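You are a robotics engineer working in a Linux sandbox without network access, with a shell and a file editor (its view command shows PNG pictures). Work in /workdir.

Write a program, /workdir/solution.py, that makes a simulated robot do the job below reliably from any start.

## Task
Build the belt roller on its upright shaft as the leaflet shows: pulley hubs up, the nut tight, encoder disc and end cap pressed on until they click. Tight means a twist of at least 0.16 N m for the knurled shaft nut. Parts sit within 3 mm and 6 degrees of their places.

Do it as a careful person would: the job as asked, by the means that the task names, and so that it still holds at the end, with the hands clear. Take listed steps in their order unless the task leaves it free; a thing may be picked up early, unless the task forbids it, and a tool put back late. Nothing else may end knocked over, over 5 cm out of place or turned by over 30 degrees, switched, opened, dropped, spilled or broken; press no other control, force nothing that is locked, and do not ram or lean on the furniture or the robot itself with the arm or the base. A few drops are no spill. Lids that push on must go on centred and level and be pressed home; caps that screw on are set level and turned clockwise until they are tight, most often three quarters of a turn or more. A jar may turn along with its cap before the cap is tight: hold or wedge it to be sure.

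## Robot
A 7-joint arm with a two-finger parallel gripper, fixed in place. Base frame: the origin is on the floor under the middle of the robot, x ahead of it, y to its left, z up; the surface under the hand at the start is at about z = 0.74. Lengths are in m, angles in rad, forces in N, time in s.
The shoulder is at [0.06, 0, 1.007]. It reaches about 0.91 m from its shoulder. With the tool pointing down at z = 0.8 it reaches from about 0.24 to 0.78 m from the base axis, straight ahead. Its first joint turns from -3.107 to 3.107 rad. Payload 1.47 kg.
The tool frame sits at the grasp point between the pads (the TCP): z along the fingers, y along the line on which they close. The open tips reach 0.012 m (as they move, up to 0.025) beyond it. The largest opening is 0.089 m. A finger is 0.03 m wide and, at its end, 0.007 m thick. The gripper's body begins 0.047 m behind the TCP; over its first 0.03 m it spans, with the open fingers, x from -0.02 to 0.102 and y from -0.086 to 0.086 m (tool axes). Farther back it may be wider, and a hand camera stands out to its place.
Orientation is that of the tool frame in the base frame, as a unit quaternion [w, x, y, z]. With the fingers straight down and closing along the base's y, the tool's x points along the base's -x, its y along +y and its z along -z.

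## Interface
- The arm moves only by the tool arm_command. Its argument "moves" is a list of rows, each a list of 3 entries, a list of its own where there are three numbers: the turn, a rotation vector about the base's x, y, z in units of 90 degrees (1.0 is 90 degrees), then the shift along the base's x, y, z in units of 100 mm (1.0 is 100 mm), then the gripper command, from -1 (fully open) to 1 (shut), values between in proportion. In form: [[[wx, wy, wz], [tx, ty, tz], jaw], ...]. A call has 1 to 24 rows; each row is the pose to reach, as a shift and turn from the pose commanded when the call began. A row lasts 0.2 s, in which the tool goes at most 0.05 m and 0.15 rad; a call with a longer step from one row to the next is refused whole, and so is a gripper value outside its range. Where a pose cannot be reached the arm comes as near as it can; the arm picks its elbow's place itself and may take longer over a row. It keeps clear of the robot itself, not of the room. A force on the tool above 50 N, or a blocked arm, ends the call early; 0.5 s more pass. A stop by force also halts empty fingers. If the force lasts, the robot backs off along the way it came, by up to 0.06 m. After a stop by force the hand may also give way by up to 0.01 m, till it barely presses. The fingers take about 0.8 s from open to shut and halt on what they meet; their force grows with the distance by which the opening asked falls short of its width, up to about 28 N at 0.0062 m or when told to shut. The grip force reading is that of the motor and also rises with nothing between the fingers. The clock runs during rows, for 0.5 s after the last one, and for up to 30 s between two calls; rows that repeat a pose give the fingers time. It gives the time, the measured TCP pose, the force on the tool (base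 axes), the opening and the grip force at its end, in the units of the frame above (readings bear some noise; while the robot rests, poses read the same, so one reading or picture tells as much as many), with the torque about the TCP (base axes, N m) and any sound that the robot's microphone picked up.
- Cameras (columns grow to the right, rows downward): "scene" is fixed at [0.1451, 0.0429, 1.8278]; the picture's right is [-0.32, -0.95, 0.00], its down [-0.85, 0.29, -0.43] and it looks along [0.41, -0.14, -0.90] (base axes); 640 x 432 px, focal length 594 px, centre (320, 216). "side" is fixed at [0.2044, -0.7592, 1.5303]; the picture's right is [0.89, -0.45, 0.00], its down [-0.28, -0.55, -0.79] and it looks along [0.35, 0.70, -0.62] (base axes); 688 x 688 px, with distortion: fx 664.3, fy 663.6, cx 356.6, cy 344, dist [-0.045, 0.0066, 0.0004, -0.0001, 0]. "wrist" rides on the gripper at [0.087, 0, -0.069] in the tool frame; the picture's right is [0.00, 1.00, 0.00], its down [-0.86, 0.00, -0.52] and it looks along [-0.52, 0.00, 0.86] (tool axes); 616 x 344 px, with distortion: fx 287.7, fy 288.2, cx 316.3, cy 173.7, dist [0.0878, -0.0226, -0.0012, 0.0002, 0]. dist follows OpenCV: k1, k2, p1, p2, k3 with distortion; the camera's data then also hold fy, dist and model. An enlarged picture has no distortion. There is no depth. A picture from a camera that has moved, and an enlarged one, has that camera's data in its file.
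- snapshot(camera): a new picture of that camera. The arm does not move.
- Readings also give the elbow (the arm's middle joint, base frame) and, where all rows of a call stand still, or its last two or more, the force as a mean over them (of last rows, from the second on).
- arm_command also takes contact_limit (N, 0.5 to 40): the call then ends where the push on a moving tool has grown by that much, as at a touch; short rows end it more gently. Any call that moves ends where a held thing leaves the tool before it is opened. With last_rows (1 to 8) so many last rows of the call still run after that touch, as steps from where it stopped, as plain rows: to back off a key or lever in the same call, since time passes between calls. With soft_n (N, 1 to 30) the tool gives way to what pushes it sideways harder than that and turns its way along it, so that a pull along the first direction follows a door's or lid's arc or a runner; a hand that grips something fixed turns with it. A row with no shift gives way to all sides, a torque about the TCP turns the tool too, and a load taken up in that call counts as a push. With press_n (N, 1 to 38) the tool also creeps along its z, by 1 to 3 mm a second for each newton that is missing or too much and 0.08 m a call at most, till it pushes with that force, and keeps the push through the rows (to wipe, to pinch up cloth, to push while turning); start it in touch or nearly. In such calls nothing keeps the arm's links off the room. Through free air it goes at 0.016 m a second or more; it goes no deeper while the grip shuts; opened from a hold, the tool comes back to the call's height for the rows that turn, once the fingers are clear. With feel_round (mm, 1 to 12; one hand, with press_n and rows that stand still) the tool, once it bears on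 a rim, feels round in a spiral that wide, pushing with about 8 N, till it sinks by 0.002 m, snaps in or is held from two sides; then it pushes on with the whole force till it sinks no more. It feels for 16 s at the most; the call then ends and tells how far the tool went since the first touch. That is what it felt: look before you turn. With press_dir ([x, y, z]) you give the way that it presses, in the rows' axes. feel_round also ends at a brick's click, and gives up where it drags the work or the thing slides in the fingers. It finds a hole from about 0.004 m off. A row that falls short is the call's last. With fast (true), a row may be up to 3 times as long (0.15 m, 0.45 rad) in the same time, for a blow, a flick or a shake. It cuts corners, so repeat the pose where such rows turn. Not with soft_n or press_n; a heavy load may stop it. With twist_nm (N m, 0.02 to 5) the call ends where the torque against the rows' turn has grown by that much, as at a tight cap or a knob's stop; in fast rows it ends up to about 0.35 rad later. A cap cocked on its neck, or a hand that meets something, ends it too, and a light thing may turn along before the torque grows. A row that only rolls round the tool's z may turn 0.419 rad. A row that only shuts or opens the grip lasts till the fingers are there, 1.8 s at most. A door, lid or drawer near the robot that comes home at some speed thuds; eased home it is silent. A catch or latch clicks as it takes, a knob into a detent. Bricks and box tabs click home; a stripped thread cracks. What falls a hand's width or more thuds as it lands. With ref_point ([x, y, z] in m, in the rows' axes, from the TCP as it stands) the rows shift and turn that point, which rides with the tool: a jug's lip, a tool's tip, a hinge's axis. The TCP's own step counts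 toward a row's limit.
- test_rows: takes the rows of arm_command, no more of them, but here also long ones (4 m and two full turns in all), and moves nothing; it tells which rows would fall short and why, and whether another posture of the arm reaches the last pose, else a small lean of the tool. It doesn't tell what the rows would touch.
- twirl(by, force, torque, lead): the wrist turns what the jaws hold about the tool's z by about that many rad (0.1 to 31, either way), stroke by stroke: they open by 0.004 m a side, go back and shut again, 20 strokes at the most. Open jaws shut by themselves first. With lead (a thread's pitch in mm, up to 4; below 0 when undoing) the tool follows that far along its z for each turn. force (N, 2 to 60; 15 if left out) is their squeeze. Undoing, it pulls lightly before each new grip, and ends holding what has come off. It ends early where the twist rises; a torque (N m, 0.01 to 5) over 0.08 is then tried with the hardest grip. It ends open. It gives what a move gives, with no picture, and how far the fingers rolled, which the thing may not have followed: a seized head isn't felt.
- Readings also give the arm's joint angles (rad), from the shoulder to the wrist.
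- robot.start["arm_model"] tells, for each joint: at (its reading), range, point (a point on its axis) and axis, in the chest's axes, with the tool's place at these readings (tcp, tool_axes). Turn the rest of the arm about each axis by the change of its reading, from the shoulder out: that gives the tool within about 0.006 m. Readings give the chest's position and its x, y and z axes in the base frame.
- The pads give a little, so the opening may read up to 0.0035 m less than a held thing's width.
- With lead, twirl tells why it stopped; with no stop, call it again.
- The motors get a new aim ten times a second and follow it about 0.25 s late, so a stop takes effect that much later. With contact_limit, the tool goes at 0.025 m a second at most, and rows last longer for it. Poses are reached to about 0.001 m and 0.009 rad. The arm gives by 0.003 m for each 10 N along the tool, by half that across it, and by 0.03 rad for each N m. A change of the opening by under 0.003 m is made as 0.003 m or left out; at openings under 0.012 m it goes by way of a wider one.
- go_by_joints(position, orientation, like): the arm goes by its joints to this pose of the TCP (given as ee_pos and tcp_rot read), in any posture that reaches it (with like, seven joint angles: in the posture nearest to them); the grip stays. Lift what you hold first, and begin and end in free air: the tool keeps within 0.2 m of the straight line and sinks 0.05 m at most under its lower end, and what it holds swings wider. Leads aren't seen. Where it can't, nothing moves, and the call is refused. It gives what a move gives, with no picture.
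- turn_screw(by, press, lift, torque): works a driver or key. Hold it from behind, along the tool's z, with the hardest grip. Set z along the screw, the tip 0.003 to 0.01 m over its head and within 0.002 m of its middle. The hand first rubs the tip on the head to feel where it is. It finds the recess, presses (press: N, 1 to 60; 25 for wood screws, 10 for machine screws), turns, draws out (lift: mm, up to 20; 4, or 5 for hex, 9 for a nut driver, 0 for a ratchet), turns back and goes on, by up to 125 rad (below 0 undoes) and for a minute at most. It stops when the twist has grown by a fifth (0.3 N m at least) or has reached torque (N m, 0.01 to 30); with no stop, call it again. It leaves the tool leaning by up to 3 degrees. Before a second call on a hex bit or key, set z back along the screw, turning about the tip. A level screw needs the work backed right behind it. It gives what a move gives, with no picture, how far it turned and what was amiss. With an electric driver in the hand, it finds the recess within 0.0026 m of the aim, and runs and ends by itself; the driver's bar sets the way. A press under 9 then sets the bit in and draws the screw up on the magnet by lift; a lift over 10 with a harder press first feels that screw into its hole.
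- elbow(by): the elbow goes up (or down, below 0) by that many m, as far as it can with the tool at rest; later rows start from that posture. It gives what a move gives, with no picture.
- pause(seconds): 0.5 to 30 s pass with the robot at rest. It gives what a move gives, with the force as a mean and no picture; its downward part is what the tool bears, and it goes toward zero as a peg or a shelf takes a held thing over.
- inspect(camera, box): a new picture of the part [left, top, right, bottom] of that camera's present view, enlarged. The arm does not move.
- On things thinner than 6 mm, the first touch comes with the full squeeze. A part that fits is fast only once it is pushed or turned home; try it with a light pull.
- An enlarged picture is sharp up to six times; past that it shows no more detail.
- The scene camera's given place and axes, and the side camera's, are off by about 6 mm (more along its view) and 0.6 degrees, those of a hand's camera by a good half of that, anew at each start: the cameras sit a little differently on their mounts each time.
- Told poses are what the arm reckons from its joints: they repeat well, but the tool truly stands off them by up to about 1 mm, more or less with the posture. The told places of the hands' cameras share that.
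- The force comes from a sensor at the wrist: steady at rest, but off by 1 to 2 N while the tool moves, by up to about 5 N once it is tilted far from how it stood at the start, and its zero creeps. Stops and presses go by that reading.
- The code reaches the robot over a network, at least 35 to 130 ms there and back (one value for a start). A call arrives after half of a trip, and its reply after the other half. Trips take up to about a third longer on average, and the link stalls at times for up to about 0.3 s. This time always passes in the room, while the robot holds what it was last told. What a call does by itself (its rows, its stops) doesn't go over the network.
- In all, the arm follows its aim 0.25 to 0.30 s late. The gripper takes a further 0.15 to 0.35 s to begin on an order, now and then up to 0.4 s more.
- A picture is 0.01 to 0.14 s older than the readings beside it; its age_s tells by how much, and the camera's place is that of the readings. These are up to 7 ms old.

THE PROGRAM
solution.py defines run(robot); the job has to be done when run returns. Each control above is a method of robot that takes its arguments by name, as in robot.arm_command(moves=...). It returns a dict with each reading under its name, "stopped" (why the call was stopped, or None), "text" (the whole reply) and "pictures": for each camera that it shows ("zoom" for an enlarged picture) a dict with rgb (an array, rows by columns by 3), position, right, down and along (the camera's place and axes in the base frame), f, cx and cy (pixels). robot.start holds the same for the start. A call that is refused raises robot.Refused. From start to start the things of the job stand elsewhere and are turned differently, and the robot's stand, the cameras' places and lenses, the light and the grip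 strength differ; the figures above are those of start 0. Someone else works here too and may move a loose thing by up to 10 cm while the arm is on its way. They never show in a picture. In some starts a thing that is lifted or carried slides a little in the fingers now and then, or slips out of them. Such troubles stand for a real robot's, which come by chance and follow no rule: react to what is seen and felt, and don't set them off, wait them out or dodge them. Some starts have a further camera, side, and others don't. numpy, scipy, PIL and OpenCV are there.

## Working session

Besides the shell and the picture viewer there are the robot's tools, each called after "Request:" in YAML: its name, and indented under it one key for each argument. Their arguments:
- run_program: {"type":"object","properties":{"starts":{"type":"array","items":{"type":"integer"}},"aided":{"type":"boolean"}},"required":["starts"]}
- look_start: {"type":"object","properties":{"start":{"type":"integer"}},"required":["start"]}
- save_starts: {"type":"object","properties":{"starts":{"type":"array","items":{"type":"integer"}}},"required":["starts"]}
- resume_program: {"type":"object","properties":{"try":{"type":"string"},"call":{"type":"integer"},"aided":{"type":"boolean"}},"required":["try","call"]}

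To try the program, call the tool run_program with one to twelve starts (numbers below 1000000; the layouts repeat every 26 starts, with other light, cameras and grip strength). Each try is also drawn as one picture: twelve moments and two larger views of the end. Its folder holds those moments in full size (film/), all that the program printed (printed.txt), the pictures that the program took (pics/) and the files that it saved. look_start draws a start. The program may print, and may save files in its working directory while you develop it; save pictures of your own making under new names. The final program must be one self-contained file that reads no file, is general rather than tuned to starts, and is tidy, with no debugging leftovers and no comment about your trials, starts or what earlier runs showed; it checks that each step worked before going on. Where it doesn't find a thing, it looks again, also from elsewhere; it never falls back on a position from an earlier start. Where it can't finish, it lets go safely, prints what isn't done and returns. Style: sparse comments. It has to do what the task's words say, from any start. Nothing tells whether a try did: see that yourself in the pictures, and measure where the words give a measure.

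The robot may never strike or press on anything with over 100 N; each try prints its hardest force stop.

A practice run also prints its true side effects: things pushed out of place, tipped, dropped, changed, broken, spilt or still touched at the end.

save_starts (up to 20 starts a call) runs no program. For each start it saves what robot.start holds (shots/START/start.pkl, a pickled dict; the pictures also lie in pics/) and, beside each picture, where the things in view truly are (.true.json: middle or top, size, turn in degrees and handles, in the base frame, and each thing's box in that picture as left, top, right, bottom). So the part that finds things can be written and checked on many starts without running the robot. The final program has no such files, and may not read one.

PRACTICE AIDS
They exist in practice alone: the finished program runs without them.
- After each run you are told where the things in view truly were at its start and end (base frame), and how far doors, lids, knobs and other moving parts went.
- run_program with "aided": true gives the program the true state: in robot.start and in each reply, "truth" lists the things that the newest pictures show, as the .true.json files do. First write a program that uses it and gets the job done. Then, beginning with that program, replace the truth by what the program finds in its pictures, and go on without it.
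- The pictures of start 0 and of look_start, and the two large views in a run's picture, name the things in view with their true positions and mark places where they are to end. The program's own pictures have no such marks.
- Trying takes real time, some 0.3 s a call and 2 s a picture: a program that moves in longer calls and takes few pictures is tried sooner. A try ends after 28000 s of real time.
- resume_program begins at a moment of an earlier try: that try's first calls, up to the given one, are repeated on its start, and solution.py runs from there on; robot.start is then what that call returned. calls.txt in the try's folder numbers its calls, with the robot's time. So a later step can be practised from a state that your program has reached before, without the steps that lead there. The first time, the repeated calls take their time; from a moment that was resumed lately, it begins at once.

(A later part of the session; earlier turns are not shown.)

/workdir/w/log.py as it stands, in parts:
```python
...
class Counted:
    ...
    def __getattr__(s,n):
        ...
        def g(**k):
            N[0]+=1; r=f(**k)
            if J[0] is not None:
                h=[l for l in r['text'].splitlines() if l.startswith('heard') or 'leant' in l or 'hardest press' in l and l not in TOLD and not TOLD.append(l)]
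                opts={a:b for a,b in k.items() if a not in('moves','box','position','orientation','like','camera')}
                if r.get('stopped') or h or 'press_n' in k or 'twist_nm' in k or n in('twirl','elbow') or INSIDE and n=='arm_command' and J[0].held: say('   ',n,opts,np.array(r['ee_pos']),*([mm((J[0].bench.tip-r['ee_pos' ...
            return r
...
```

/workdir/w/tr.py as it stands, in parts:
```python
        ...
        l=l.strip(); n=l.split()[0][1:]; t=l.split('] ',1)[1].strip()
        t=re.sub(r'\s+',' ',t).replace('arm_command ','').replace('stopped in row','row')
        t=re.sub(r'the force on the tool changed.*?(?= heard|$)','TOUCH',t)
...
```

Request:
run_program:
  starts: [156,157,164]
  aided: true

```text
start 156: the program ran to its end; ended at 774 s after 433 calls; force stops 0; side effects: none; picture: runs/050_start156/film.png
truly, at the start (base frame, m): ball bearing middle [0.472, -0.226, 0.744], turned -63.0 degrees; short spacer middle [0.518, 0.016, 0.745], turned 128.0 degrees; belt pulley middle [0.59, 0.228, 0.748], turned 149.0 degrees; belt pulley middle [0.446, -0.007, 0.748], turned -28.0 degrees; belt pulley middle [0.714, 0.053, 0.756], turned 46.0 degrees; long spacer middle [0.628, -0.422, 0.751], turned 159.0 degrees; belt pulley middle [0.564, 0.159, 0.748], turned -158.0 degrees; belt pulley middle [0.534, -0.124, 0.748], turned 177.0 degrees; belt pulley middle [0.397, 0.097, 0.748], turned -39.0 degrees; short spacer middle [0.733, -0.019, 0.745], turned 19.0 degrees; ball bearing middle [0.426, -0.104, 0.744], turned -44.0 degrees; knurled shaft nut middle [0.723, -0.129, 0.746], turned 4.0 degrees; encoder disc middle [0.515, 0.075, 0.746], turned -103.0 degrees; shaft end cap middle [0.571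, 0.051, 0.747], turned -111.0 degrees
truly, at the end (base frame, m): ball bearing middle [0.459, -0.234, 0.744], turned -65.0 degrees; short spacer middle [0.491, 0.038, 0.745], turned 118.0 degrees; belt pulley middle [0.59, 0.228, 0.748], turned 149.0 degrees; belt pulley middle [0.446, -0.007, 0.748], turned -28.0 degrees; belt pulley middle [0.714, 0.053, 0.756], turned 46.0 degrees; long spacer middle [0.628, -0.422, 0.751], turned 159.0 degrees; belt pulley middle [0.564, 0.159, 0.748], turned -158.0 degrees; belt pulley middle [0.535, -0.131, 0.748], turned 177.0 degrees; belt pulley middle [0.397, 0.097, 0.748], turned -39.0 degrees; short spacer middle [0.304, -0.052, 0.745], turned 143.0 degrees; ball bearing middle [0.426, -0.104, 0.744], turned -44.0 degrees; knurled shaft nut middle [0.729, -0.133, 0.746], turned 2.0 degrees; encoder disc middle [0.515, 0.075, 0.746], turned -103.0 degrees; shaft end cap middle [0.537, 0.033, 0.747], turned -112.0 degrees
Stopped: no clear way leads to a place for the short spacer.
Not done: bearing, short spacer, pulley, pulley, pulley, long spacer, pulley, pulley, pulley, short spacer, bearing, nut, encoder disc, end cap

start 157: the program ran to its end; ended at 849 s after 512 calls; force stops 0; side effects: none; picture: runs/050_start157/film.png
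truly, at the start (base frame, m): ball bearing middle [0.621, -0.017, 0.744], turned 19.0 degrees; short spacer middle [0.764, -0.089, 0.745], turned 128.0 degrees; belt pulley middle [0.6, -0.123, 0.748], turned -14.0 degrees; belt pulley middle [0.564, -0.038, 0.748], turned 113.0 degrees; belt pulley middle [0.532, -0.1, 0.748], turned -86.0 degrees; long spacer middle [0.662, -0.396, 0.751], turned -91.0 degrees; belt pulley middle [0.571, 0.25, 0.748], turned 145.0 degrees; belt pulley middle [0.802, 0.135, 0.748], turned -21.0 degrees; belt pulley middle [0.709, 0.064, 0.756], turned 78.0 degrees; short spacer middle [0.573, -0.196, 0.745], turned -60.0 degrees; ball bearing middle [0.729, -0.455, 0.744], turned -135.0 degrees; knurled shaft nut middle [0.679, -0.146, 0.746], turned -177.0 degrees; encoder disc middle [0.747, -0.017, 0.746], turned -137.0 degrees; shaft end cap middle [0.544, -0.269, 0.747], turned -16.0 degrees
truly, at the end (base frame, m): ball bearing middle [0.621, -0.017, 0.744], turned 19.0 degrees; short spacer middle [0.764, -0.089, 0.745], turned 128.0 degrees; belt pulley middle [0.6, -0.123, 0.748], turned -14.0 degrees; belt pulley middle [0.564, -0.038, 0.748], turned 113.0 degrees; belt pulley middle [0.521, -0.093, 0.748], turned -85.0 degrees; long spacer middle [0.662, -0.396, 0.751], turned -91.0 degrees; belt pulley middle [0.571, 0.25, 0.748], turned 145.0 degrees; belt pulley middle [0.441, -0.09, 0.748], turned 114.0 degrees; belt pulley middle [0.709, 0.064, 0.756], turned 78.0 degrees; short spacer middle [0.476, -0.03, 0.745], turned 42.0 degrees; ball bearing middle [0.729, -0.455, 0.744], turned -135.0 degrees; knurled shaft nut middle [0.633, -0.141, 0.746], turned 176.0 degrees; encoder disc middle [0.747, -0.017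, 0.746], turned -137.0 degrees; shaft end cap middle [0.552, -0.265, 0.747], turned -16.0 degrees
The belt roller is built: the nut is tight, and the encoder disc and the end cap have clicked.

start 164: the program ran to its end; ended at 683 s after 418 calls; force stops 0; side effects: none; picture: runs/050_start164/film.png
truly, at the start (base frame, m): ball bearing middle [0.476, 0.006, 0.744], turned -13.0 degrees; short spacer middle [0.523, -0.139, 0.745], turned -134.0 degrees; belt pulley middle [0.434, 0.061, 0.748], turned 27.0 degrees; belt pulley middle [0.464, 0.153, 0.748], turned -67.0 degrees; belt pulley middle [0.49, 0.213, 0.748], turned 18.0 degrees; long spacer middle [0.711, -0.089, 0.751], turned 54.0 degrees; belt pulley middle [0.604, 0.109, 0.756], turned 156.0 degrees; belt pulley middle [0.504, -0.061, 0.748], turned -146.0 degrees; belt pulley middle [0.753, 0.067, 0.748], turned 114.0 degrees; short spacer middle [0.534, -0.259, 0.745], turned -63.0 degrees; ball bearing middle [0.727, -0.29, 0.752], turned -25.0 degrees; knurled shaft nut middle [0.589, -0.056, 0.753], turned -19.0 degrees; encoder disc middle [0.499, -0.197, 0.746], turned -76.0 degrees; shaft end cap middle [0.469, -0.117, 0.747], turned -2.0 degrees
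truly, at the end (base frame, m): ball bearing middle [0.476, 0.006, 0.744], turned -13.0 degrees; short spacer middle [0.421, -0.045, 0.745], turned 126.0 degrees; belt pulley middle [0.434, 0.061, 0.748], turned 27.0 degrees; belt pulley middle [0.464, 0.153, 0.748], turned -67.0 degrees; belt pulley middle [0.49, 0.213, 0.748], turned 18.0 degrees; long spacer middle [0.711, -0.089, 0.751], turned 54.0 degrees; belt pulley middle [0.539, -0.131, 0.748], turned -149.0 degrees; belt pulley middle [0.504, -0.061, 0.748], turned -146.0 degrees; belt pulley middle [0.777, 0.103, 0.748], turned 113.0 degrees; short spacer middle [0.531, -0.264, 0.745], turned -63.0 degrees; ball bearing middle [0.747, -0.27, 0.744], turned -25.0 degrees; knurled shaft nut middle [0.589, -0.056, 0.753], turned -19.0 degrees; encoder disc middle [0.499, -0.197, 0.746], turned -76.0 degrees; shaft end cap middle [0.429, -0.117, 0.747], turned -14.0 degrees; pulley board middle [0.645, 0.16, 0.747], turned -90.0 degrees
The belt roller is built: the nut is tight, and the encoder disc and the end cap have clicked.
```

```bash
cd /workdir; for s in 156 157 164; do echo == $s; grep -E "LIMIT|plan push|pushed|study |nothing at|set down|NOWAY|parts [0-9]|TROUBLE in (choose|pick|look|step|hover|thread|set)|SHUT|heard|contact_limit.: (6|4)" runs/050_start$s/trace.txt | sed 's/^\[\([0-9]*\) [0-9]*s\]/\1/; s/stopped in row/row/; s/the force on the tool.*/TOUCH/; s/arm_command//; s/  */ /g' | grep -v "study .*moved \[ *-\?0\.[0-9]* *-\?[01]\.[0-9]* " | cut -c1-125 | awk '{k=$0; sub(/^[0-9]+ /,"",k); if (k!=p) print; p=k}' | head -44; done
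```

```text
== 156
98 parts 14 of 14 []
98 plan push front 0.29700000000000004
102 plan push bearing [ 0.4717 -0.2268 0.7437] along x -0.6
107 {'contact_limit': 6} [ 0.4527 -0.2376 0.7734] F [-0.6 2.2 1.3] open 0.0 row 14: TOUCH
108 pushed [ 0.4834 -0.22 0.772 ] [-42.4 -24.5 0. ] 53 [ 0.5 -0.9 0. ]
121 nothing at [ 0.4396 -0.2453 0.7437] bearing
162 parts 14 of 14 []
168 plan push short spacer [0.5186 0.0155 0.7447] along x -0.35
174 pushed [0.5368 0.0116 0.7752] [-39.8 23. 0. ] 45 [-1. 0. 0.]
183 study short spacer [0.4913 0.0383 0.7447] moved [4.8 4.3 0. ] score 0.50 tilt 0
189 plan push pulley [ 0.5342 -0.1246 0.7477] along x 0.6
194 {'contact_limit': 6} [ 0.5341 -0.103 0.7751] F [-0.3 0.5 0.3] open 0.0 row 7: TOUCH
195 pushed [ 0.5342 -0.0901 0.775 ] [ 0. -49. 0.] 53 [-1. 0. 0.]
208 nothing at [ 0.5342 -0.1616 0.7477] pulley
249 parts 14 of 14 []
255 plan push end cap [0.5718 0.0509 0.7472] along x 0.0
262 pushed [0.5867 0.0671 0.7762] [-39.8 -23. 0. ] 45 [-0.9 -0.5 0. ]
269 study end cap [0.5369 0.032 0.7472] moved [-2.9 -0.4 0. ] score 0.73 tilt 0
276 plan push nut [ 0.7238 -0.1296 0.7462] along x 0.35
283 {'contact_limit': 6} [ 0.7118 -0.1144 0.7799] F [-0.3 0.6 0.8] open 0.0 row 6: TOUCH
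284 pushed [ 0.7004 -0.1095 0.7762] [ 45. -26. 0.] 45 [-1. 0. 0.]
300 nothing at [ 0.7558 -0.1481 0.7462] nut
342 parts 14 of 14 []
368 set down short spacer [ 0.3042 -0.0516 0.7442]
409 parts 14 of 14 []
409 plan push front 0.232
429 NOWAY [ 0.501 -0.0634 0.7962] [ 0. -0.4 0.3 3. -0.9 0.7 2.4]
429 NOWAY [ 0.5016 -0.056 0.7962] [ 0. -0.4 0.3 3. -0.9 0.7 2.4]
429 NOWAY [ 0.5046 -0.0652 0.7962] [ 0. -0.4 0.3 3. -0.9 0.7 2.4]
429 NOWAY [ 0.5054 -0.0548 0.7962] [ 0. -0.4 0.3 3. -0.9 0.7 2.4]
429 NOWAY [ 0.5084 -0.064 0.7962] [ 0. -0.4 0.3 3. -0.9 0.7 2.4]
429 NOWAY [ 0.509 -0.0566 0.7962] [ 0. -0.4 0.3 3. -0.9 0.7 2.4]
429 NOWAY [ 0.5235 -0.0462 0.7952] [ 0. -0.4 0.3 3. -0.9 0.7 2.4]
429 NOWAY [ 0.5188 -0.0785 0.7952] [ 0. -0.4 0.3 3. -0.9 0.7 2.4]
429 NOWAY [ 0.5084 -0.0372 0.7952] [ 0. -0.4 0.3 3. -0.9 0.7 2.4]
429 NOWAY [ 0.5016 -0.0828 0.7952] [ 0. -0.4 0.3 3. -0.9 0.7 2.4]
429 NOWAY [ 0.4912 -0.0415 0.7952] [ 0. -0.4 0.3 3. -0.9 0.7 2.4]
429 NOWAY [ 0.4865 -0.0738 0.7952] [ 0. -0.4 0.3 3. -0.9 0.7 2.4]
429 NOWAY [ 0.505 -0.06 0.8047] [ 0. -0.4 0.3 3. -0.9 0.7 2.4]
429 TROUBLE in set_down no clear way leads to a place for the short spacer
429 NOWAY [ 0.501 -0.0634 0.7962] [ 0. -0.4 0.3 3. -0.9 0.7 2.4]
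429 NOWAY [ 0.5016 -0.056 0.7962] [ 0. -0.4 0.3 3. -0.9 0.7 2.4]
429 NOWAY [ 0.5046 -0.0652 0.7962] [ 0. -0.4 0.3 3. -0.9 0.7 2.4]
429 NOWAY [ 0.5054 -0.0548 0.7962] [ 0. -0.4 0.3 3. -0.9 0.7 2.4]
== 157
97 parts 14 of 14 []
97 plan push front 0.29700000000000004
116 plan push short spacer [ 0.5723 -0.1952 0.7444] along x -0.6
123 {'contact_limit': 6} [ 0.5695 -0.2004 0.7737] F [-0.2 -0.2 -0.2] open 0.0 row 8: TOUCH
124 pushed [ 0.5761 -0.1887 0.7737] [-21.5 -37.2 0. ] 53 [ 0.9 -0.5 0. ]
137 nothing at [ 0.5538 -0.2272 0.7444] short spacer
178 parts 14 of 14 []
184 plan push pulley [ 0.5312 -0.0992 0.7474] along x 0.35
189 {'contact_limit': 6} [ 0.5369 -0.1092 0.7766] F [ 0.2 -0.3 0.2] open 0.0 row 10: TOUCH
190 pushed [ 0.5572 -0.1207 0.7759] [-47.6 27.5 0. ] 45 [1. 0. 0.]
203 nothing at [ 0.4991 -0.0807 0.7474] pulley
244 parts 14 of 14 []
250 plan push end cap [ 0.5436 -0.2683 0.7469] along x 0.6
254 {'contact_limit': 6} [ 0.5323 -0.2748 0.7758] F [ 0.4 -0.1 -0.2] open 0.0 row 7: TOUCH
255 pushed [ 0.5215 -0.281 0.7747] [34.6 20. 0. ] 53 [ 0.5 -0.9 0. ]
267 nothing at [ 0.5757 -0.2498 0.7469] end cap
308 parts 14 of 14 []
314 plan push nut [ 0.6783 -0.1453 0.7459] along x -0.35
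320 pushed [ 0.702 -0.1509 0.7759] [-52. 0. 0.] 45 [ 0.9 -0.5 0. ]
326 study nut [ 0.6323 -0.1395 0.7459] moved [-9. 5.8 0. ] score 0.42 tilt 0
350 set down short spacer [0.2951 0.2428 0.744 ]
391 parts 14 of 14 []
391 plan push front 0.245
415 set down short spacer [ 0.4756 -0.0302 0.7445]
441 set down pulley [ 0.303 -0.0116 0.7488]
485 parts 14 of 14 [('end cap', [0.552, -0.265, 0.748], 0.61, 166)]
485 plan push front 0.245
510 set down pulley [ 0.4401 -0.0903 0.7474]
== 164
94 parts 14 of 14 [('nut', [0.59, -0.055, 0.754], 0.42, 51)]
94 plan push front 0.29900000000000004
101 plan push bearing [ 0.728 -0.2891 0.7523] along x 0.61
107 pushed [ 0.7118 -0.3106 0.7818] [23. 39.8 0. ] 45 [ 0.5 -0.9 0. ]
114 study bearing [ 0.7478 -0.2691 0.7443] moved [ 1.3 -12.1 -8. ] score 0.61 tilt 0
120 plan push short spacer [ 0.5341 -0.2587 0.7453] along x -0.6
125 {'contact_limit': 6} [ 0.5313 -0.2618 0.7747] F [ 0.2 -0.8 0.5] open 0.0 row 6: TOUCH
126 pushed [ 0.5379 -0.2522 0.7746] [-21.5 -37.2 0. ] 53 [ 0.9 -0.5 0. ]
139 nothing at [ 0.5156 -0.2907 0.7453] short spacer
181 parts 14 of 14 [('nut', [0.59, -0.055, 0.754], 0.42, 51)]
188 plan push pulley [0.7529 0.0674 0.7483] along x -0.35
194 pushed [0.7346 0.0471 0.7768] [27.5 47.6 0. ] 45 [-0.9 -0.5 0. ]
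201 study pulley [0.7775 0.1034 0.7483] moved [6.1 4. 0. ] score 0.62 tilt 0
208 plan push end cap [ 0.4689 -0.1168 0.7478] along x -0.0
217 pushed [ 0.4869 -0.1234 0.7768] [-43. 0. 0.] 45 [ 1. -0. 0.]
224 study end cap [ 0.4291 -0.1167 0.7478] moved [-2.8 0.1 0. ] score 0.77 tilt 0
244 study short spacer [ 0.5236 -0.1384 0.7453] moved [-1.2 -0.3 0. ] score 0.54 tilt 0
259 set down short spacer [ 0.2958 -0.0133 0.7446]
300 parts 14 of 14 [('nut', [0.59, -0.055, 0.754], 0.46, 52)]
300 plan push front 0.23500000000000001
324 set down short spacer [ 0.4206 -0.0455 0.7442]
352 set down pulley [0.3076 0.1988 0.748 ]
393 parts 14 of 14 [('nut', [0.59, -0.054, 0.754], 0.43, 52)]
393 plan push front 0.23500000000000001
415 set down pulley [ 0.5394 -0.1303 0.7484]
```

```bash
cd /workdir && ls src w runs | head -120 && wc -l src/*.py && cat w/mk.sh && cat w/ed.py
```

```text
runs:
003_start0
004_start0
005_start0
006_start0
007_start0
008_start28
008_start34
008_start44
008_start45
009_start44
010_start0
011_start0
012_start0
013_start0
014_start0
015_start0
016_start0
017_start0
018_start0
019_start0
020_start0
021_start52
021_start54
021_start57
021_start60
021_start61
021_start63
021_start66
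021_start68
021_start71
021_start73
021_start75
021_start77
022_start0
022_start27
023_start0
023_start27
023_start29
024_start80
024_start86
024_start89
024_start91
024_start97
024_start99
025_start104
026_start104
027_start104
028_start104
029_start0
030_start131
030_start132
030_start133
030_start134
030_start135
030_start136
031_start28
032_start137
032_start138
032_start139
032_start140
032_start141
032_start142
033_start138
034_start143
034_start144
034_start145
034_start146
034_start147
034_start148
035_start149
035_start150
035_start151
035_start152
035_start153
035_start174
036_start150
037_start27
038_start150
039_start150
040_start27
041_start150
042_start150
043_start150
044_start150
044_start152
044_start154
044_start155
044_start165
044_start167
045_start156
045_start157
045_start158
046_start157
046_start159
046_start160
046_start161
046_start162
046_start163
047_start156
047_start157
047_start158
047_start164
048_start156
048_start157
048_start164
049_start156
049_start157
049_start164
050_start156
050_start157
050_start164

src:
a_base.py
b_arm.py
c_vision.py
d_shapes.py
e_bench.py
f_plan.py
  114 src/a_base.py
   62 src/b_arm.py
  228 src/c_vision.py
  137 src/d_shapes.py
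  292 src/e_bench.py
  296 src/f_plan.py
  211 src/g_scout.py
  305 src/h_job.py
   14 src/z_run.py
 1659 total
#!/bin/bash
cd /workdir; cat src/[a-y]_*.py "$@" > solution.py
def sub(f,a,b,n=None):
    f='/workdir/'+f; s=open(f).read(); assert a in s,(f,a); open(f,'w').write(s.replace(a,b) if n is None else s.replace(a,b,n))
def between(f,a,b,new):
    f='/workdir/'+f; s=open(f).read(); i=s.index(a); j=s.index(b,i) if b else len(s); open(f,'w').write(s[:i]+new+s[j:])
```

```bash
cd /workdir && cat src/a_base.py src/b_arm.py
```

```text
"""Builds the belt roller on its upright shaft, finding everything with the wrist camera."""
import contextlib
import copy
import functools
import heapq
import itertools
from dataclasses import dataclass

import cv2
import numpy as np
from scipy import ndimage
from scipy.optimize import least_squares
from scipy.spatial.transform import Rotation

MM = 0.001
UP = np.array([0.0, 0.0, 1.0])
FULL_OPENING = 0.0888


class Trouble(Exception):
    """A step did not work out; it may be tried again."""


class NoWay(Trouble):
    """The hand could not be brought to a pose; nothing was touched."""


def turn(vector):
    return Rotation.from_rotvec(vector).as_matrix()


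def turn_between(start, end):
    return Rotation.from_matrix(end @ start.T).as_rotvec()


def unit(v):
    return v / np.linalg.norm(v, axis=-1, keepdims=True)


def heading(angle):
    return np.array([np.cos(angle), np.sin(angle), 0.0])


def degrees_between(a, b):
    return np.degrees(np.arccos(np.clip(a @ b, -1, 1)))


def frame_on(axis):
    """The rotation that takes z to the axis by the shortest way."""
    hinge = np.cross(UP, axis)
    size = np.linalg.norm(hinge)
    return turn((hinge / size if size > 1e-9 else heading(0)) * np.arctan2(size, axis[2]))


def tool_axes(yaw, lean=0.0):
    """Fingers down, the camera towards yaw; a lean above 0 swings the fingers that way too."""
    return turn(UP * yaw) @ turn([0, -lean, 0]) @ np.diag([1.0, -1.0, -1.0])


def tip_reach(opening):
    """How far the finger tips stand beyond the TCP."""
    return np.interp(opening, [0, 0.016, 0.028, 0.04, 0.055, 0.07, FULL_OPENING],
                     [0.0248, 0.0254, 0.0253, 0.0242, 0.0222, 0.0188, 0.0123])


class Kinematics:
    def __init__(self, start):
        model = start["arm_model"]
        chest, axes = np.array(start["chest position"]), np.array(start["chest axes"])
        self.rest = np.array(model["at"])
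        self.low, self.high = np.array(model["range"]).T
        self.points = chest + np.array(model["point"]) @ axes
        self.axes = unit(np.array(model["axis"]) @ axes)
        self.tcp = chest + np.array(model["tcp"]) @ axes
        self.tool = Rotation.from_matrix((np.array(model["tool_axes"]) @ axes).T).as_matrix()
        self.shoulder = self.points[0]

    def forward(self, q):
        rot, shift, points, axes = np.eye(3), np.zeros(3), [], []
        for point, axis, step in zip(self.points, self.axes, turn(self.axes * (q - self.rest)[:, None])):
            points.append(rot @ point + shift)
            axes.append(rot @ axis)
            rot = rot @ step
            shift = points[-1] - rot @ point
        return rot @ self.tcp + shift, rot @ self.tool, np.array(points), np.array(axes)

    def azimuth(self, p):
        return np.arctan2(p[1] - self.shoulder[1], p[0] - self.shoulder[0])

    def follow(self, q, p, rot, easing=0):
        """Joint angles for a pose by least motion from q, as the robot goes, or None. Easing unwinds the rolls."""
        q = np.array(q, float)
        for n in range(50):
            tcp, tool, points, axes = self.forward(q)
            error = np.r_[p - tcp, 0.3 * turn_between(tool, rot)]
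            if n >= easing and np.linalg.norm(error) < 3e-4:
                return q if np.all((q > self.low + 0.12) & (q < self.high - 0.12)) else None
            jac = np.vstack([np.cross(axes, tcp - points).T, 0.3 * axes.T])
            ease = -q * [0, 0, 0.6, 0, 0.3, 0, 0] * (n < easing)
            step = ease + jac.T @ np.linalg.solve(jac @ jac.T + 2e-5 * np.eye(6), error - jac @ ease)
            q += step * min(1, 0.5 / np.abs(step).max())
            q[3] = max(q[3], 0.52)
        return None

    def solve(self, p, rot, seed=None):
        """Joint angles with the elbow up, elbow and wrist a little bent and the wrist not flipped, or None."""
        wrist = p - 0.247 * rot[:, 2]
        if np.linalg.norm(wrist - self.shoulder) > 0.725:
            return None
        if seed is None:
            roll = np.angle(np.exp(1j * (self.azimuth(wrist) - np.pi / 2 - np.arctan2(rot[1, 1], rot[0, 1]))))
            seed = [self.azimuth(wrist), 0.3, 0, 1.7, 0, 1.3, roll]
        q = self.follow(seed, p, rot, 8)
        return q if q is not None and q[5] > 0.3 and abs(q[4]) < 1.7 else None


class Arm:
    def __init__(self, robot):
        self.robot = robot
        self.model = Kinematics(robot.start)
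        self.width = FULL_OPENING
        self.sounds = []
        self.read(robot.start)

    def read(self, reply):
        self.reply = reply
        w, x, y, z = reply["tcp_rot"]
        self.p = np.array(reply["ee_pos"])
        self.rot = Rotation.from_quat([x, y, z, w]).as_matrix()
        self.q = np.array(reply["joint angles"])
        self.opening = reply["opening"]
        self.force = np.array(reply.get("mean force", reply["wrist_force"]))
        self.sounds += [line for line in reply["text"].splitlines() if line.startswith("heard")]
        return reply

    def call(self, control, **arguments):
        """Runs a control. Tells why it was stopped, if it was."""
        try:
            return self.read(getattr(self.robot, control)(**arguments))["stopped"]
        except self.robot.Refused as refusal:
            raise NoWay(refusal) from None

    def rows(self, shift, spin=(0, 0, 0), step=0.04, dwell=0, **options):
        """Shifts and turns the tool from where it is."""
        shift, spin = np.array(shift, float), np.array(spin, float)
        count = int(np.ceil(max(np.linalg.norm(shift) / step, np.linalg.norm(spin) / 0.12, 1)))
        shares = np.minimum(np.arange(1, count + dwell + 1) / count, 1)
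        jaw = float(np.clip(1 - 2 * self.width / FULL_OPENING, -1, 1))
        done = 0.0
        for first in range(0, len(shares), 24):
            chunk = shares[first:first + 24] - done
            moves = [[(spin * s * 2 / np.pi).tolist(), (shift * s * 10).tolist(), jaw] for s in chunk]
            stop = self.call("arm_command", moves=moves, **options)
            if stop:
                return stop
            done += chunk[-1]
        return None

    def move(self, p, rot=None, **options):
        return self.rows(p - self.p, (0, 0, 0) if rot is None else turn_between(self.rot, rot), **options)

    def settle(self, goal, point=(0, 0, 0)):
        """Corrects what a move has missed, till a point that rides with the tool is at the goal."""
        for _ in range(3):
            miss = goal - self.p - self.rot @ point
            if np.linalg.norm(miss[:2]) < 0.0005 or self.rows(0.7 * miss, dwell=1):
                return

    def jaws(self, width):
        self.width = width
        return self.rows((0, 0, 0))

    def swing(self, q):
        p, rot = self.model.forward(q)[:2]
        x, y, z, w = Rotation.from_matrix(rot).as_quat().tolist()
        return self.call("go_by_joints", position=p.tolist(), orientation=[w, x, y, z], like=q.tolist())
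```

```bash
cd /workdir && cat src/f_plan.py
```

```text
JAW_GAP = 0.0045
PAD_HALF = 0.0155
QUIET_FALL = 0.07
LEANS = np.radians([-165, -150, -135, -125, -118, -105, -90, -75, -55, -35, -20, -10, 0, 10, 20, 30, 38, 45, 53, 60,
                    75, 90, 105, 118, 125, 135, 150, 165, 180])


def box(xs, ys, zs, spacing):
    """Points on the faces of a box given in mm."""
    steps = [np.linspace(a, b, int(np.ceil(abs(b - a) / spacing)) + 1) for a, b in (xs, ys, zs)]
    grid = np.stack(np.meshgrid(*steps, indexing="ij"), -1)
    inner = np.zeros(grid.shape[:3], bool)
    inner[1:-1, 1:-1, 1:-1] = True
    return grid[~inner] * MM


def mirrored(points):
    return np.vstack([points, points * [1, -1, 1]])


BODY = np.vstack([
    box((-20, 28), (-52, 52), (-72, -47), 9), box((-37, 37), (-52, 52), (-150, -80), 11),
    box((-56, -37), (-16, 16), (-120, -83), 9), box((-10, 10), (-62, -42), (-172, -155), 10),
    box((-12.5, 12.5), (-12.5, 12.5), (-12.5, 12.5), 7) @ turn([0, -0.545, 0]).T + [0.093, 0, -0.083],
    box((0, 58), (-5, 5), (-5, 5), 8) @ turn([0, -0.6, 0]).T + [0.037, 0, -0.123]])
FLANGE = np.outer(np.arange(-0.29, -0.15, 0.02), UP)
# From the wrist, along the forearm's axis and the wrist's: the forearm bulges to one side.
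FOREARM = np.array([(0, 10), (0, -20), (0, -50), (-40, -50), (-80, -40), (-120, -20), (-160, 0), (-210, 0), (-260, 0),
                    (-310, 0)]) * MM


def finger(narrow, wide):
    """One finger's pad, back and knuckle, over the range of openings."""
    tip, inner, outer = max(tip_reach(narrow), tip_reach(wide)) / MM, narrow / MM / 2, wide / MM / 2
    knuckle = [box((-14, 14), (outer + 10 + out, outer + 10 + out), (tip - 44 - 0.7 * out,) * 2, 7)
               for out in range(0, 40, 7)]
    return (box((-15.5, 15.5), (inner, outer + 7), (tip - 40, tip), 6.3),
            box((-9, 9), (outer + 7, outer + 13), (tip - 50, tip - 9), 7), np.vstack(knuckle))


def hand(narrow, wide):
    """The hand as groups of points, each with the room it needs beside and below it."""
    pad, back, knuckle = finger(narrow, wide)
    return [(mirrored(np.vstack([pad, back])), 0.002, 0.0007),
            (np.vstack([mirrored(knuckle), BODY]), 0.006, 0.006), (FLANGE, 0.05, 0.045)]


@dataclass
class Grip:
    p: np.ndarray
    rot: np.ndarray
    width: float
    held: Thing
    direct: bool
    cost: float


def pad_places(lean, kind, band):
    """Where a part's middle may lie between the pads, with its axis at this lean, and what each place costs."""
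    radius, low, high = band
    tip, up = tip_reach(2 * radius), np.array([np.sin(lean), -np.cos(lean)])
    middles = np.dstack(np.meshgrid(np.arange(-13, 14) * 0.0015, tip + np.arange(-20, 8) * 0.0007)).reshape(-1, 2)
    touch = middles[:, None] + np.linspace(low - high, high - low, 41)[:, None] / 2 * up
    overlap = (high - low) * np.min([np.mean((np.abs(touch[..., 0] + dx) < PAD_HALF) & (touch[..., 1] + dz < tip), 1)
                                     for dx, dz in ((0.001, 0), (-0.001, 0), (0, 0.0005))], axis=0)
    places = middles - up * (low + high) / 2
    keep = overlap > min(0.003, 0.8 * (high - low))
    if radius < kind.radius:
        pad_corners = np.array([[x, z] for x in (-PAD_HALF, PAD_HALF) for z in (tip, tip - 0.04)])
        keep &= (pad_corners @ up).min() - places @ up > low + 0.0006
    costs = 700 * np.maximum(0.0065 - overlap, 0) + 10 * np.abs(middles[:, 0]) + 40 * (tip - middles[:, 1])
    order = np.flatnonzero(keep)[np.argsort(costs[keep])]
    return np.insert(places[order], 1, 0, axis=1), costs[order]


class Planner:
    """Plans against a height map of the bench, so that whatever is clear stays clear on the way straight up."""

    def __init__(self, bench, model, without=None):
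        self.bench, self.model, self.without = bench, model, without
        self.maps = {}

    def heights(self, points, margin):
        if margin not in self.maps:
            self.maps[margin] = self.bench.heights(margin, self.without)
        at = cells(points)
        return self.maps[margin][at[..., 0], at[..., 1]]

    def lift(self, groups, p, rot, extra=0.0):
        """How far the tool has to rise from each of these poses to be clear."""
        needs = []
        for points, margin, headroom in groups:
            points = p[..., None, :] + points @ np.swapaxes(rot, -1, -2)
            needs.append((self.heights(points, margin + extra) + headroom - points[..., 2]).max(-1))
        return np.max(needs, axis=0)

    def arm_is_clear(self, q):
        _, _, joints, axes = self.model.forward(q)
        links = np.vstack([joints[5] + FOREARM @ axes[4:6], (joints[5] + joints[6]) / 2,
                           joints[3] + np.outer((-0.06, 0.06), axes[3])])
        return np.all(self.heights(links, 0.06) + 0.055 < links[:, 2])

    def posture(self, p, rot, seed=None):
        """Joint angles that reach the pose with wrist, forearm and elbow clear, or None."""
        q = self.model.solve(p, rot, seed)
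        return q if q is not None and self.arm_is_clear(q) else None

    def crossing(self, start, goal, groups, higher=0.0):
        """Poses for going up, across and down from one pose to another."""
        spin = turn_between(start[1], goal[1])
        travel = np.linalg.norm((goal[0] - start[0])[:2]) + 0.15 * np.linalg.norm(spin)
        shares = np.linspace(0, 1, int(travel / 0.008) + 2)
        places, rots = start[0] + np.outer(shares, goal[0] - start[0]), turn(np.outer(shares, spin)) @ start[1]
        lifts = self.lift(groups, places, rots)
        between = np.minimum(shares, 1 - shares) * travel > 0.03
        if between.any():
            lifts[between] = self.lift(groups, places[between], rots[between], 0.008)
        lowest = self.lift([(groups[0][0], 0.002, 0.0)], places * [0, 0, 1] + [0.3, 0, 0], rots)
        height = np.max(places[:, 2] + np.maximum(lifts + 0.012, lowest + 0.04)) + higher
        return [(np.r_[p[:2], max(p[2], height)], rot) for p, rot in (start, goal)] + [goal]

    def can_follow(self, q, poses):
        """Whether the arm stays clear, and within its range, in the postures that it will take along these poses."""
        for (a, a_rot), (b, b_rot) in zip(poses, poses[1:]):
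            spin = turn_between(a_rot, b_rot)
            count = int(np.ceil(max(np.linalg.norm(b - a) / 0.025, np.linalg.norm(spin) / 0.12)))
            for share in np.arange(1, count + 1) / max(count, 1):
                before, q = q, self.model.follow(q, a + share * (b - a), turn(share * spin) @ a_rot)
                if q is None or np.abs(q - before).max() > 0.6 or not self.arm_is_clear(q):
                    return False
        return True

    def route(self, q, start, goal, groups, carrying, sink):
        """Poses that lead to the goal and leave room to sink from there, or None. What is carried is kept low."""
        level, tip = self.bench.level, self.bench.tip

        def works(poses):
            return self.can_follow(q, [start, *poses, (goal[0] - sink * UP, goal[1])])

        def through(*vias):
            stops = [start, *vias, goal]
            return [pose for a, b in zip(stops, stops[1:]) for pose in self.crossing(a, b, groups)[:2]] + [goal]

        def fingers_down(p):
            return tool_axes(self.model.azimuth(p))

        def cost(poses):
            places = np.array([start[0]] + [p for p, _ in poses])
            steps, above = np.diff(places, axis=0), (places[1:, 2] + places[:-1, 2]) / 2 - level
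            spins = sum(np.linalg.norm(turn_between(a[1], b[1])) * (1 + 8 * carrying * (b[0][2] - level))
                        for a, b in zip([start] + poses, poses))
            return np.linalg.norm(steps, axis=1) @ (1 + 20 * carrying * above) + 0.08 * spins

        options = [self.crossing(start, goal, groups, higher) for higher in (0, 0.05, 0.12)]
        if not (carrying and options[0][0][0][2] > max(level + 0.12, start[0][2] + 0.03)):
            if direct := next(filter(works, options), None):
                return direct
        spots = [goal[0] + radius * heading(a) for radius in (0.07, 0.12) for a in np.arange(12) * np.pi / 6]
        spots += [np.array([x, tip[1] + y, 0]) for x in (0.42, 0.53) for y in (-0.3, -0.15, 0, 0.15, 0.3)]
        spots += [start[0] + 0.08 * heading(a) for a in np.arange(6) * np.pi / 3]
        options.append(through(*((p, fingers_down(p)) for p, _ in (start, goal))))
        for spot in spots:
            via = np.r_[spot[:2], level if carrying else min(start[0][2], goal[0][2])]
            options += [through((via, rot)) for rot in (goal[1], start[1], fingers_down(spot))]
        return next(filter(works, sorted(options, key=cost)), None)

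    def threadings(self, held, width):
        """Ways to bring a held part down the shaft, best first: cost, tool rotation, the part's lowest height."""
        tip, half = self.bench.tip, held.kind.height / 2
        seat = np.r_[tip[:2], self.bench.rest_for(held.kind) + half]
        upright = frame_on(held.axis).T
        ahead = self.model.azimuth(tip) - np.arctan2(*upright[1::-1, 1]) - np.pi / 2
        yaws = np.radians(np.arange(-150, 151, 15))
        rots = turn(np.outer(ahead + yaws, UP)) @ upright
        lifts = np.maximum(self.lift(hand(width, width + 2 * JAW_GAP), seat - rots @ held.p, rots), 0)
        lean = np.arccos(-held.axis[2])
        costs = (np.where(lifts > QUIET_FALL, 9 + 50 * (lifts - QUIET_FALL), 0) + 5 * lifts + 1.2 * lean ** 2
                 + 0.4 * np.abs(np.abs(yaws) - min(2 * lean, 1.0)) + 2 * (held.axis[0] < -0.2))
        for k in np.argsort(costs):
            low = seat + UP * lifts[k]
            if lifts[k] < 0.003 or low[2] + half < tip[2] - 0.03:
                q = self.posture(tip + UP * (half + 0.025) - rots[k] @ held.p, rots[k])
                if q is not None and self.posture(low - rots[k] @ held.p, rots[k], q) is not None:
                    yield costs[k], rots[k], low[2]

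    def settings(self, held, width):
        """Ways to set a held part down on free bench, as near upright as may be: cost, TCP, tool rotation."""
        spot, groups = self.bench.free_spot(self.without), hand(width, width + 2 * JAW_GAP)
        upright = frame_on(held.axis).T
        for cost, tilt in ((0, 0), (4, -70), (4, 70), (10, -90), (10, 90)):
            base = turn(upright[:, 1] * np.radians(tilt)) @ upright
            ahead = self.model.azimuth(spot) - np.arctan2(*base[1::-1, 1]) - np.pi / 2
            for yaw in np.radians([0, 45, -45, 90, -90, 135, -135]):
                rot = turn(UP * (ahead + yaw)) @ base
                p = spot - rot @ held.p * [1, 1, 0] - UP * (held.placed(held.kind.shape.rings[0]) @ rot[2]).min()
                lift = max(self.lift(groups, p, rot), 0)
                if lift < 0.012 and self.posture(p, rot) is not None:
                    yield cost + 400 * lift, p + UP * lift, rot

    def can_lift(self, p, rot):
        q = self.posture(p, rot)
        raised = p + 0.05 * UP + 0.003 * heading(self.model.azimuth(p))
        return q is not None and self.posture(raised, rot, q) is not None

    def nudges(self, part, direction, length):
        """Strokes of the shut fingers that push a part along: the TCP's start and end, and the tool's rotation."""
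        groups, beside = hand(0, 0), Planner(self.bench, self.model)
        yaws = sorted(range(-150, 181, 30), key=lambda yaw: abs(abs(yaw) - 90))
        foot = np.r_[part.p[:2], part.lowest()[2] + min(2 * (part.p - part.lowest())[2] - 0.003, 0.008)]
        for lean, yaw in itertools.product((0, 20, 35, 45, 53, 60), yaws):
            rot = tool_axes(np.arctan2(direction[1], direction[0]) + np.radians(yaw), np.radians(lean))
            at = foot - rot @ [-PAD_HALF * (lean > 0), 0, tip_reach(0)]
            backs, end = at - np.outer(np.arange(0.012, 0.06, 0.003), direction), at + (length - 0.015) * direction
            if self.lift(groups, end, rot) <= 0 and self.can_lift(end, rot):
                for start in backs[beside.lift(groups, backs, rot) <= 0][:1]:
                    if self.lift(groups, np.linspace(start, end, 16), rot).max() <= 0 and self.can_lift(start, rot):
                        yield start, end, rot

    def nudge(self, part):
        """A stroke that pushes a part to where it can be gripped, or None."""
        points, spot = part.placed(part.kind.shape.rings[0]), self.bench.free_spot(part)
        directions = sorted(map(heading, np.arange(24) * np.pi / 12), key=lambda way: way @ (part.p - spot))
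        for length, direction in itertools.product((0.04, 0.025, 0.07), directions):
            way = np.outer(np.linspace(0.005, length, 10), direction)
            if np.all(self.heights(points + way[:, None], 0) < points[:, 2] + 0.002):
                goal = part.p + way[-1] + UP * (self.bench.support(part.p + way[-1]) - part.lowest()[2])
                stroke = next(self.nudges(part, direction, length), None)
                if stroke and next(self.grips(Thing(part.kind, goal, part.rot), False), None):
                    return stroke
        return None

    def face_grips(self, part):
        """Grips on the ends of a part that lies on its side, to move it to where there is room."""
        width = part.kind.height
        groups, tip = hand(width, width + 2 * JAW_GAP), tip_reach(width)
        places = [np.array([x, 0, tip - depth]) for x in (0, 0.009, -0.009) for depth in (0.005, 0.001)]
        for place, lean, y in itertools.product(places, sorted(LEANS, key=abs), (part.axis, -part.axis)):
            z = turn(y * lean) @ unit(y[2] * y - UP)
            rot = np.c_[np.cross(y, z), y, z]
            p = part.p - rot @ place
            if z[2] < -0.45 and self.lift(groups, p, rot) <= 0 and self.can_lift(p, rot):
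                yield Grip(p, rot, width, Thing(part.kind, place, rot.T @ part.rot), False, 30)

    def grips(self, part, to_shaft=True):
        """Grips on a part, best first. A direct one goes on to the shaft, any other to the bench first."""
        kind, queue, count = part.kind, [], itertools.count()
        places = functools.cache(lambda lean, band: pad_places(lean, kind, kind.bands[band]))

        def held_at(place, lean):
            return Thing(kind, place, turn([0, np.pi - lean, 0]))

        @functools.cache
        def onward(lean, band, index):
            held, width = held_at(places(lean, band)[0][index], lean), 2 * kind.bands[band][0]
            ways = [(cost, True) for cost, *_ in itertools.islice(self.threadings(held, width), int(to_shaft))]
            if not ways or ways[0][0] > 7:
                ways += [(cost + 7, False) for cost, *_ in itertools.islice(self.settings(held, width), 1)]
            return min(ways, default=(np.inf, False))

        for axis in [part.axis, -part.axis][:1 + kind.two_faced]:
            level = unit(np.cross(UP, axis)) if abs(axis[2]) < 0.999 else unit(np.cross(heading(0), axis))
            for around, lean in itertools.product(np.radians(np.arange(0, 360, 15)), LEANS):
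                y = turn(axis * around) @ level
                z = turn(y * lean) @ -axis
                rot = np.c_[np.cross(y, z), y, z]
                if z[2] < -0.45 and abs(y[2]) < 0.65:
                    aside = np.angle(np.exp(1j * (np.arctan2(y[1], y[0]) + np.pi / 2 - self.model.azimuth(part.p))))
                    cost = 0.25 * aside ** 2 + 2 * abs(y[2]) + 0.5 * (1 + z[2])
                    for band in range(len(kind.bands)):
                        if len(places(lean, band)[1]):
                            least = places(lean, band)[1][0] + 2 * (len(kind.bands) - 1 - band)
                            queue.append((cost + least + onward(lean, band, 0)[0], next(count), (rot, lean, band)))
        heapq.heapify(queue)
        while queue and queue[0][0] < np.inf:
            cost, _, entry = heapq.heappop(queue)
            if isinstance(entry, Grip):
                yield entry
                continue
            rot, lean, band = entry
            (offsets, costs), width = places(lean, band), 2 * kind.bands[band][0]
            groups, spots = hand(width, width + 2 * JAW_GAP), part.p - offsets @ rot.T
            clear = np.flatnonzero(self.lift(groups[:1], spots, rot) <= 0)
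            clear = np.r_[clear[:12], clear[12::4]]
            clear = clear[self.lift(groups[1:], spots[clear], rot) <= 0][:12] if len(clear) else clear
            if len(clear):
                cramped = self.lift(groups, spots[clear], rot, 0.003) > 0
                k = clear[np.argmin(costs[clear] + 1.5 * cramped)]
                if self.can_lift(spots[k], rot):
                    further, direct = onward(lean, band, k)
                    cost += np.min(costs[clear] + 1.5 * cramped) - costs[0] + further - onward(lean, band, 0)[0]
                    grip = Grip(spots[k], rot, width, held_at(offsets[k], lean), direct, cost)
                    heapq.heappush(queue, (cost, next(count), grip))
        if abs(part.axis[2]) < 0.6:
            yield from self.face_grips(part)
```

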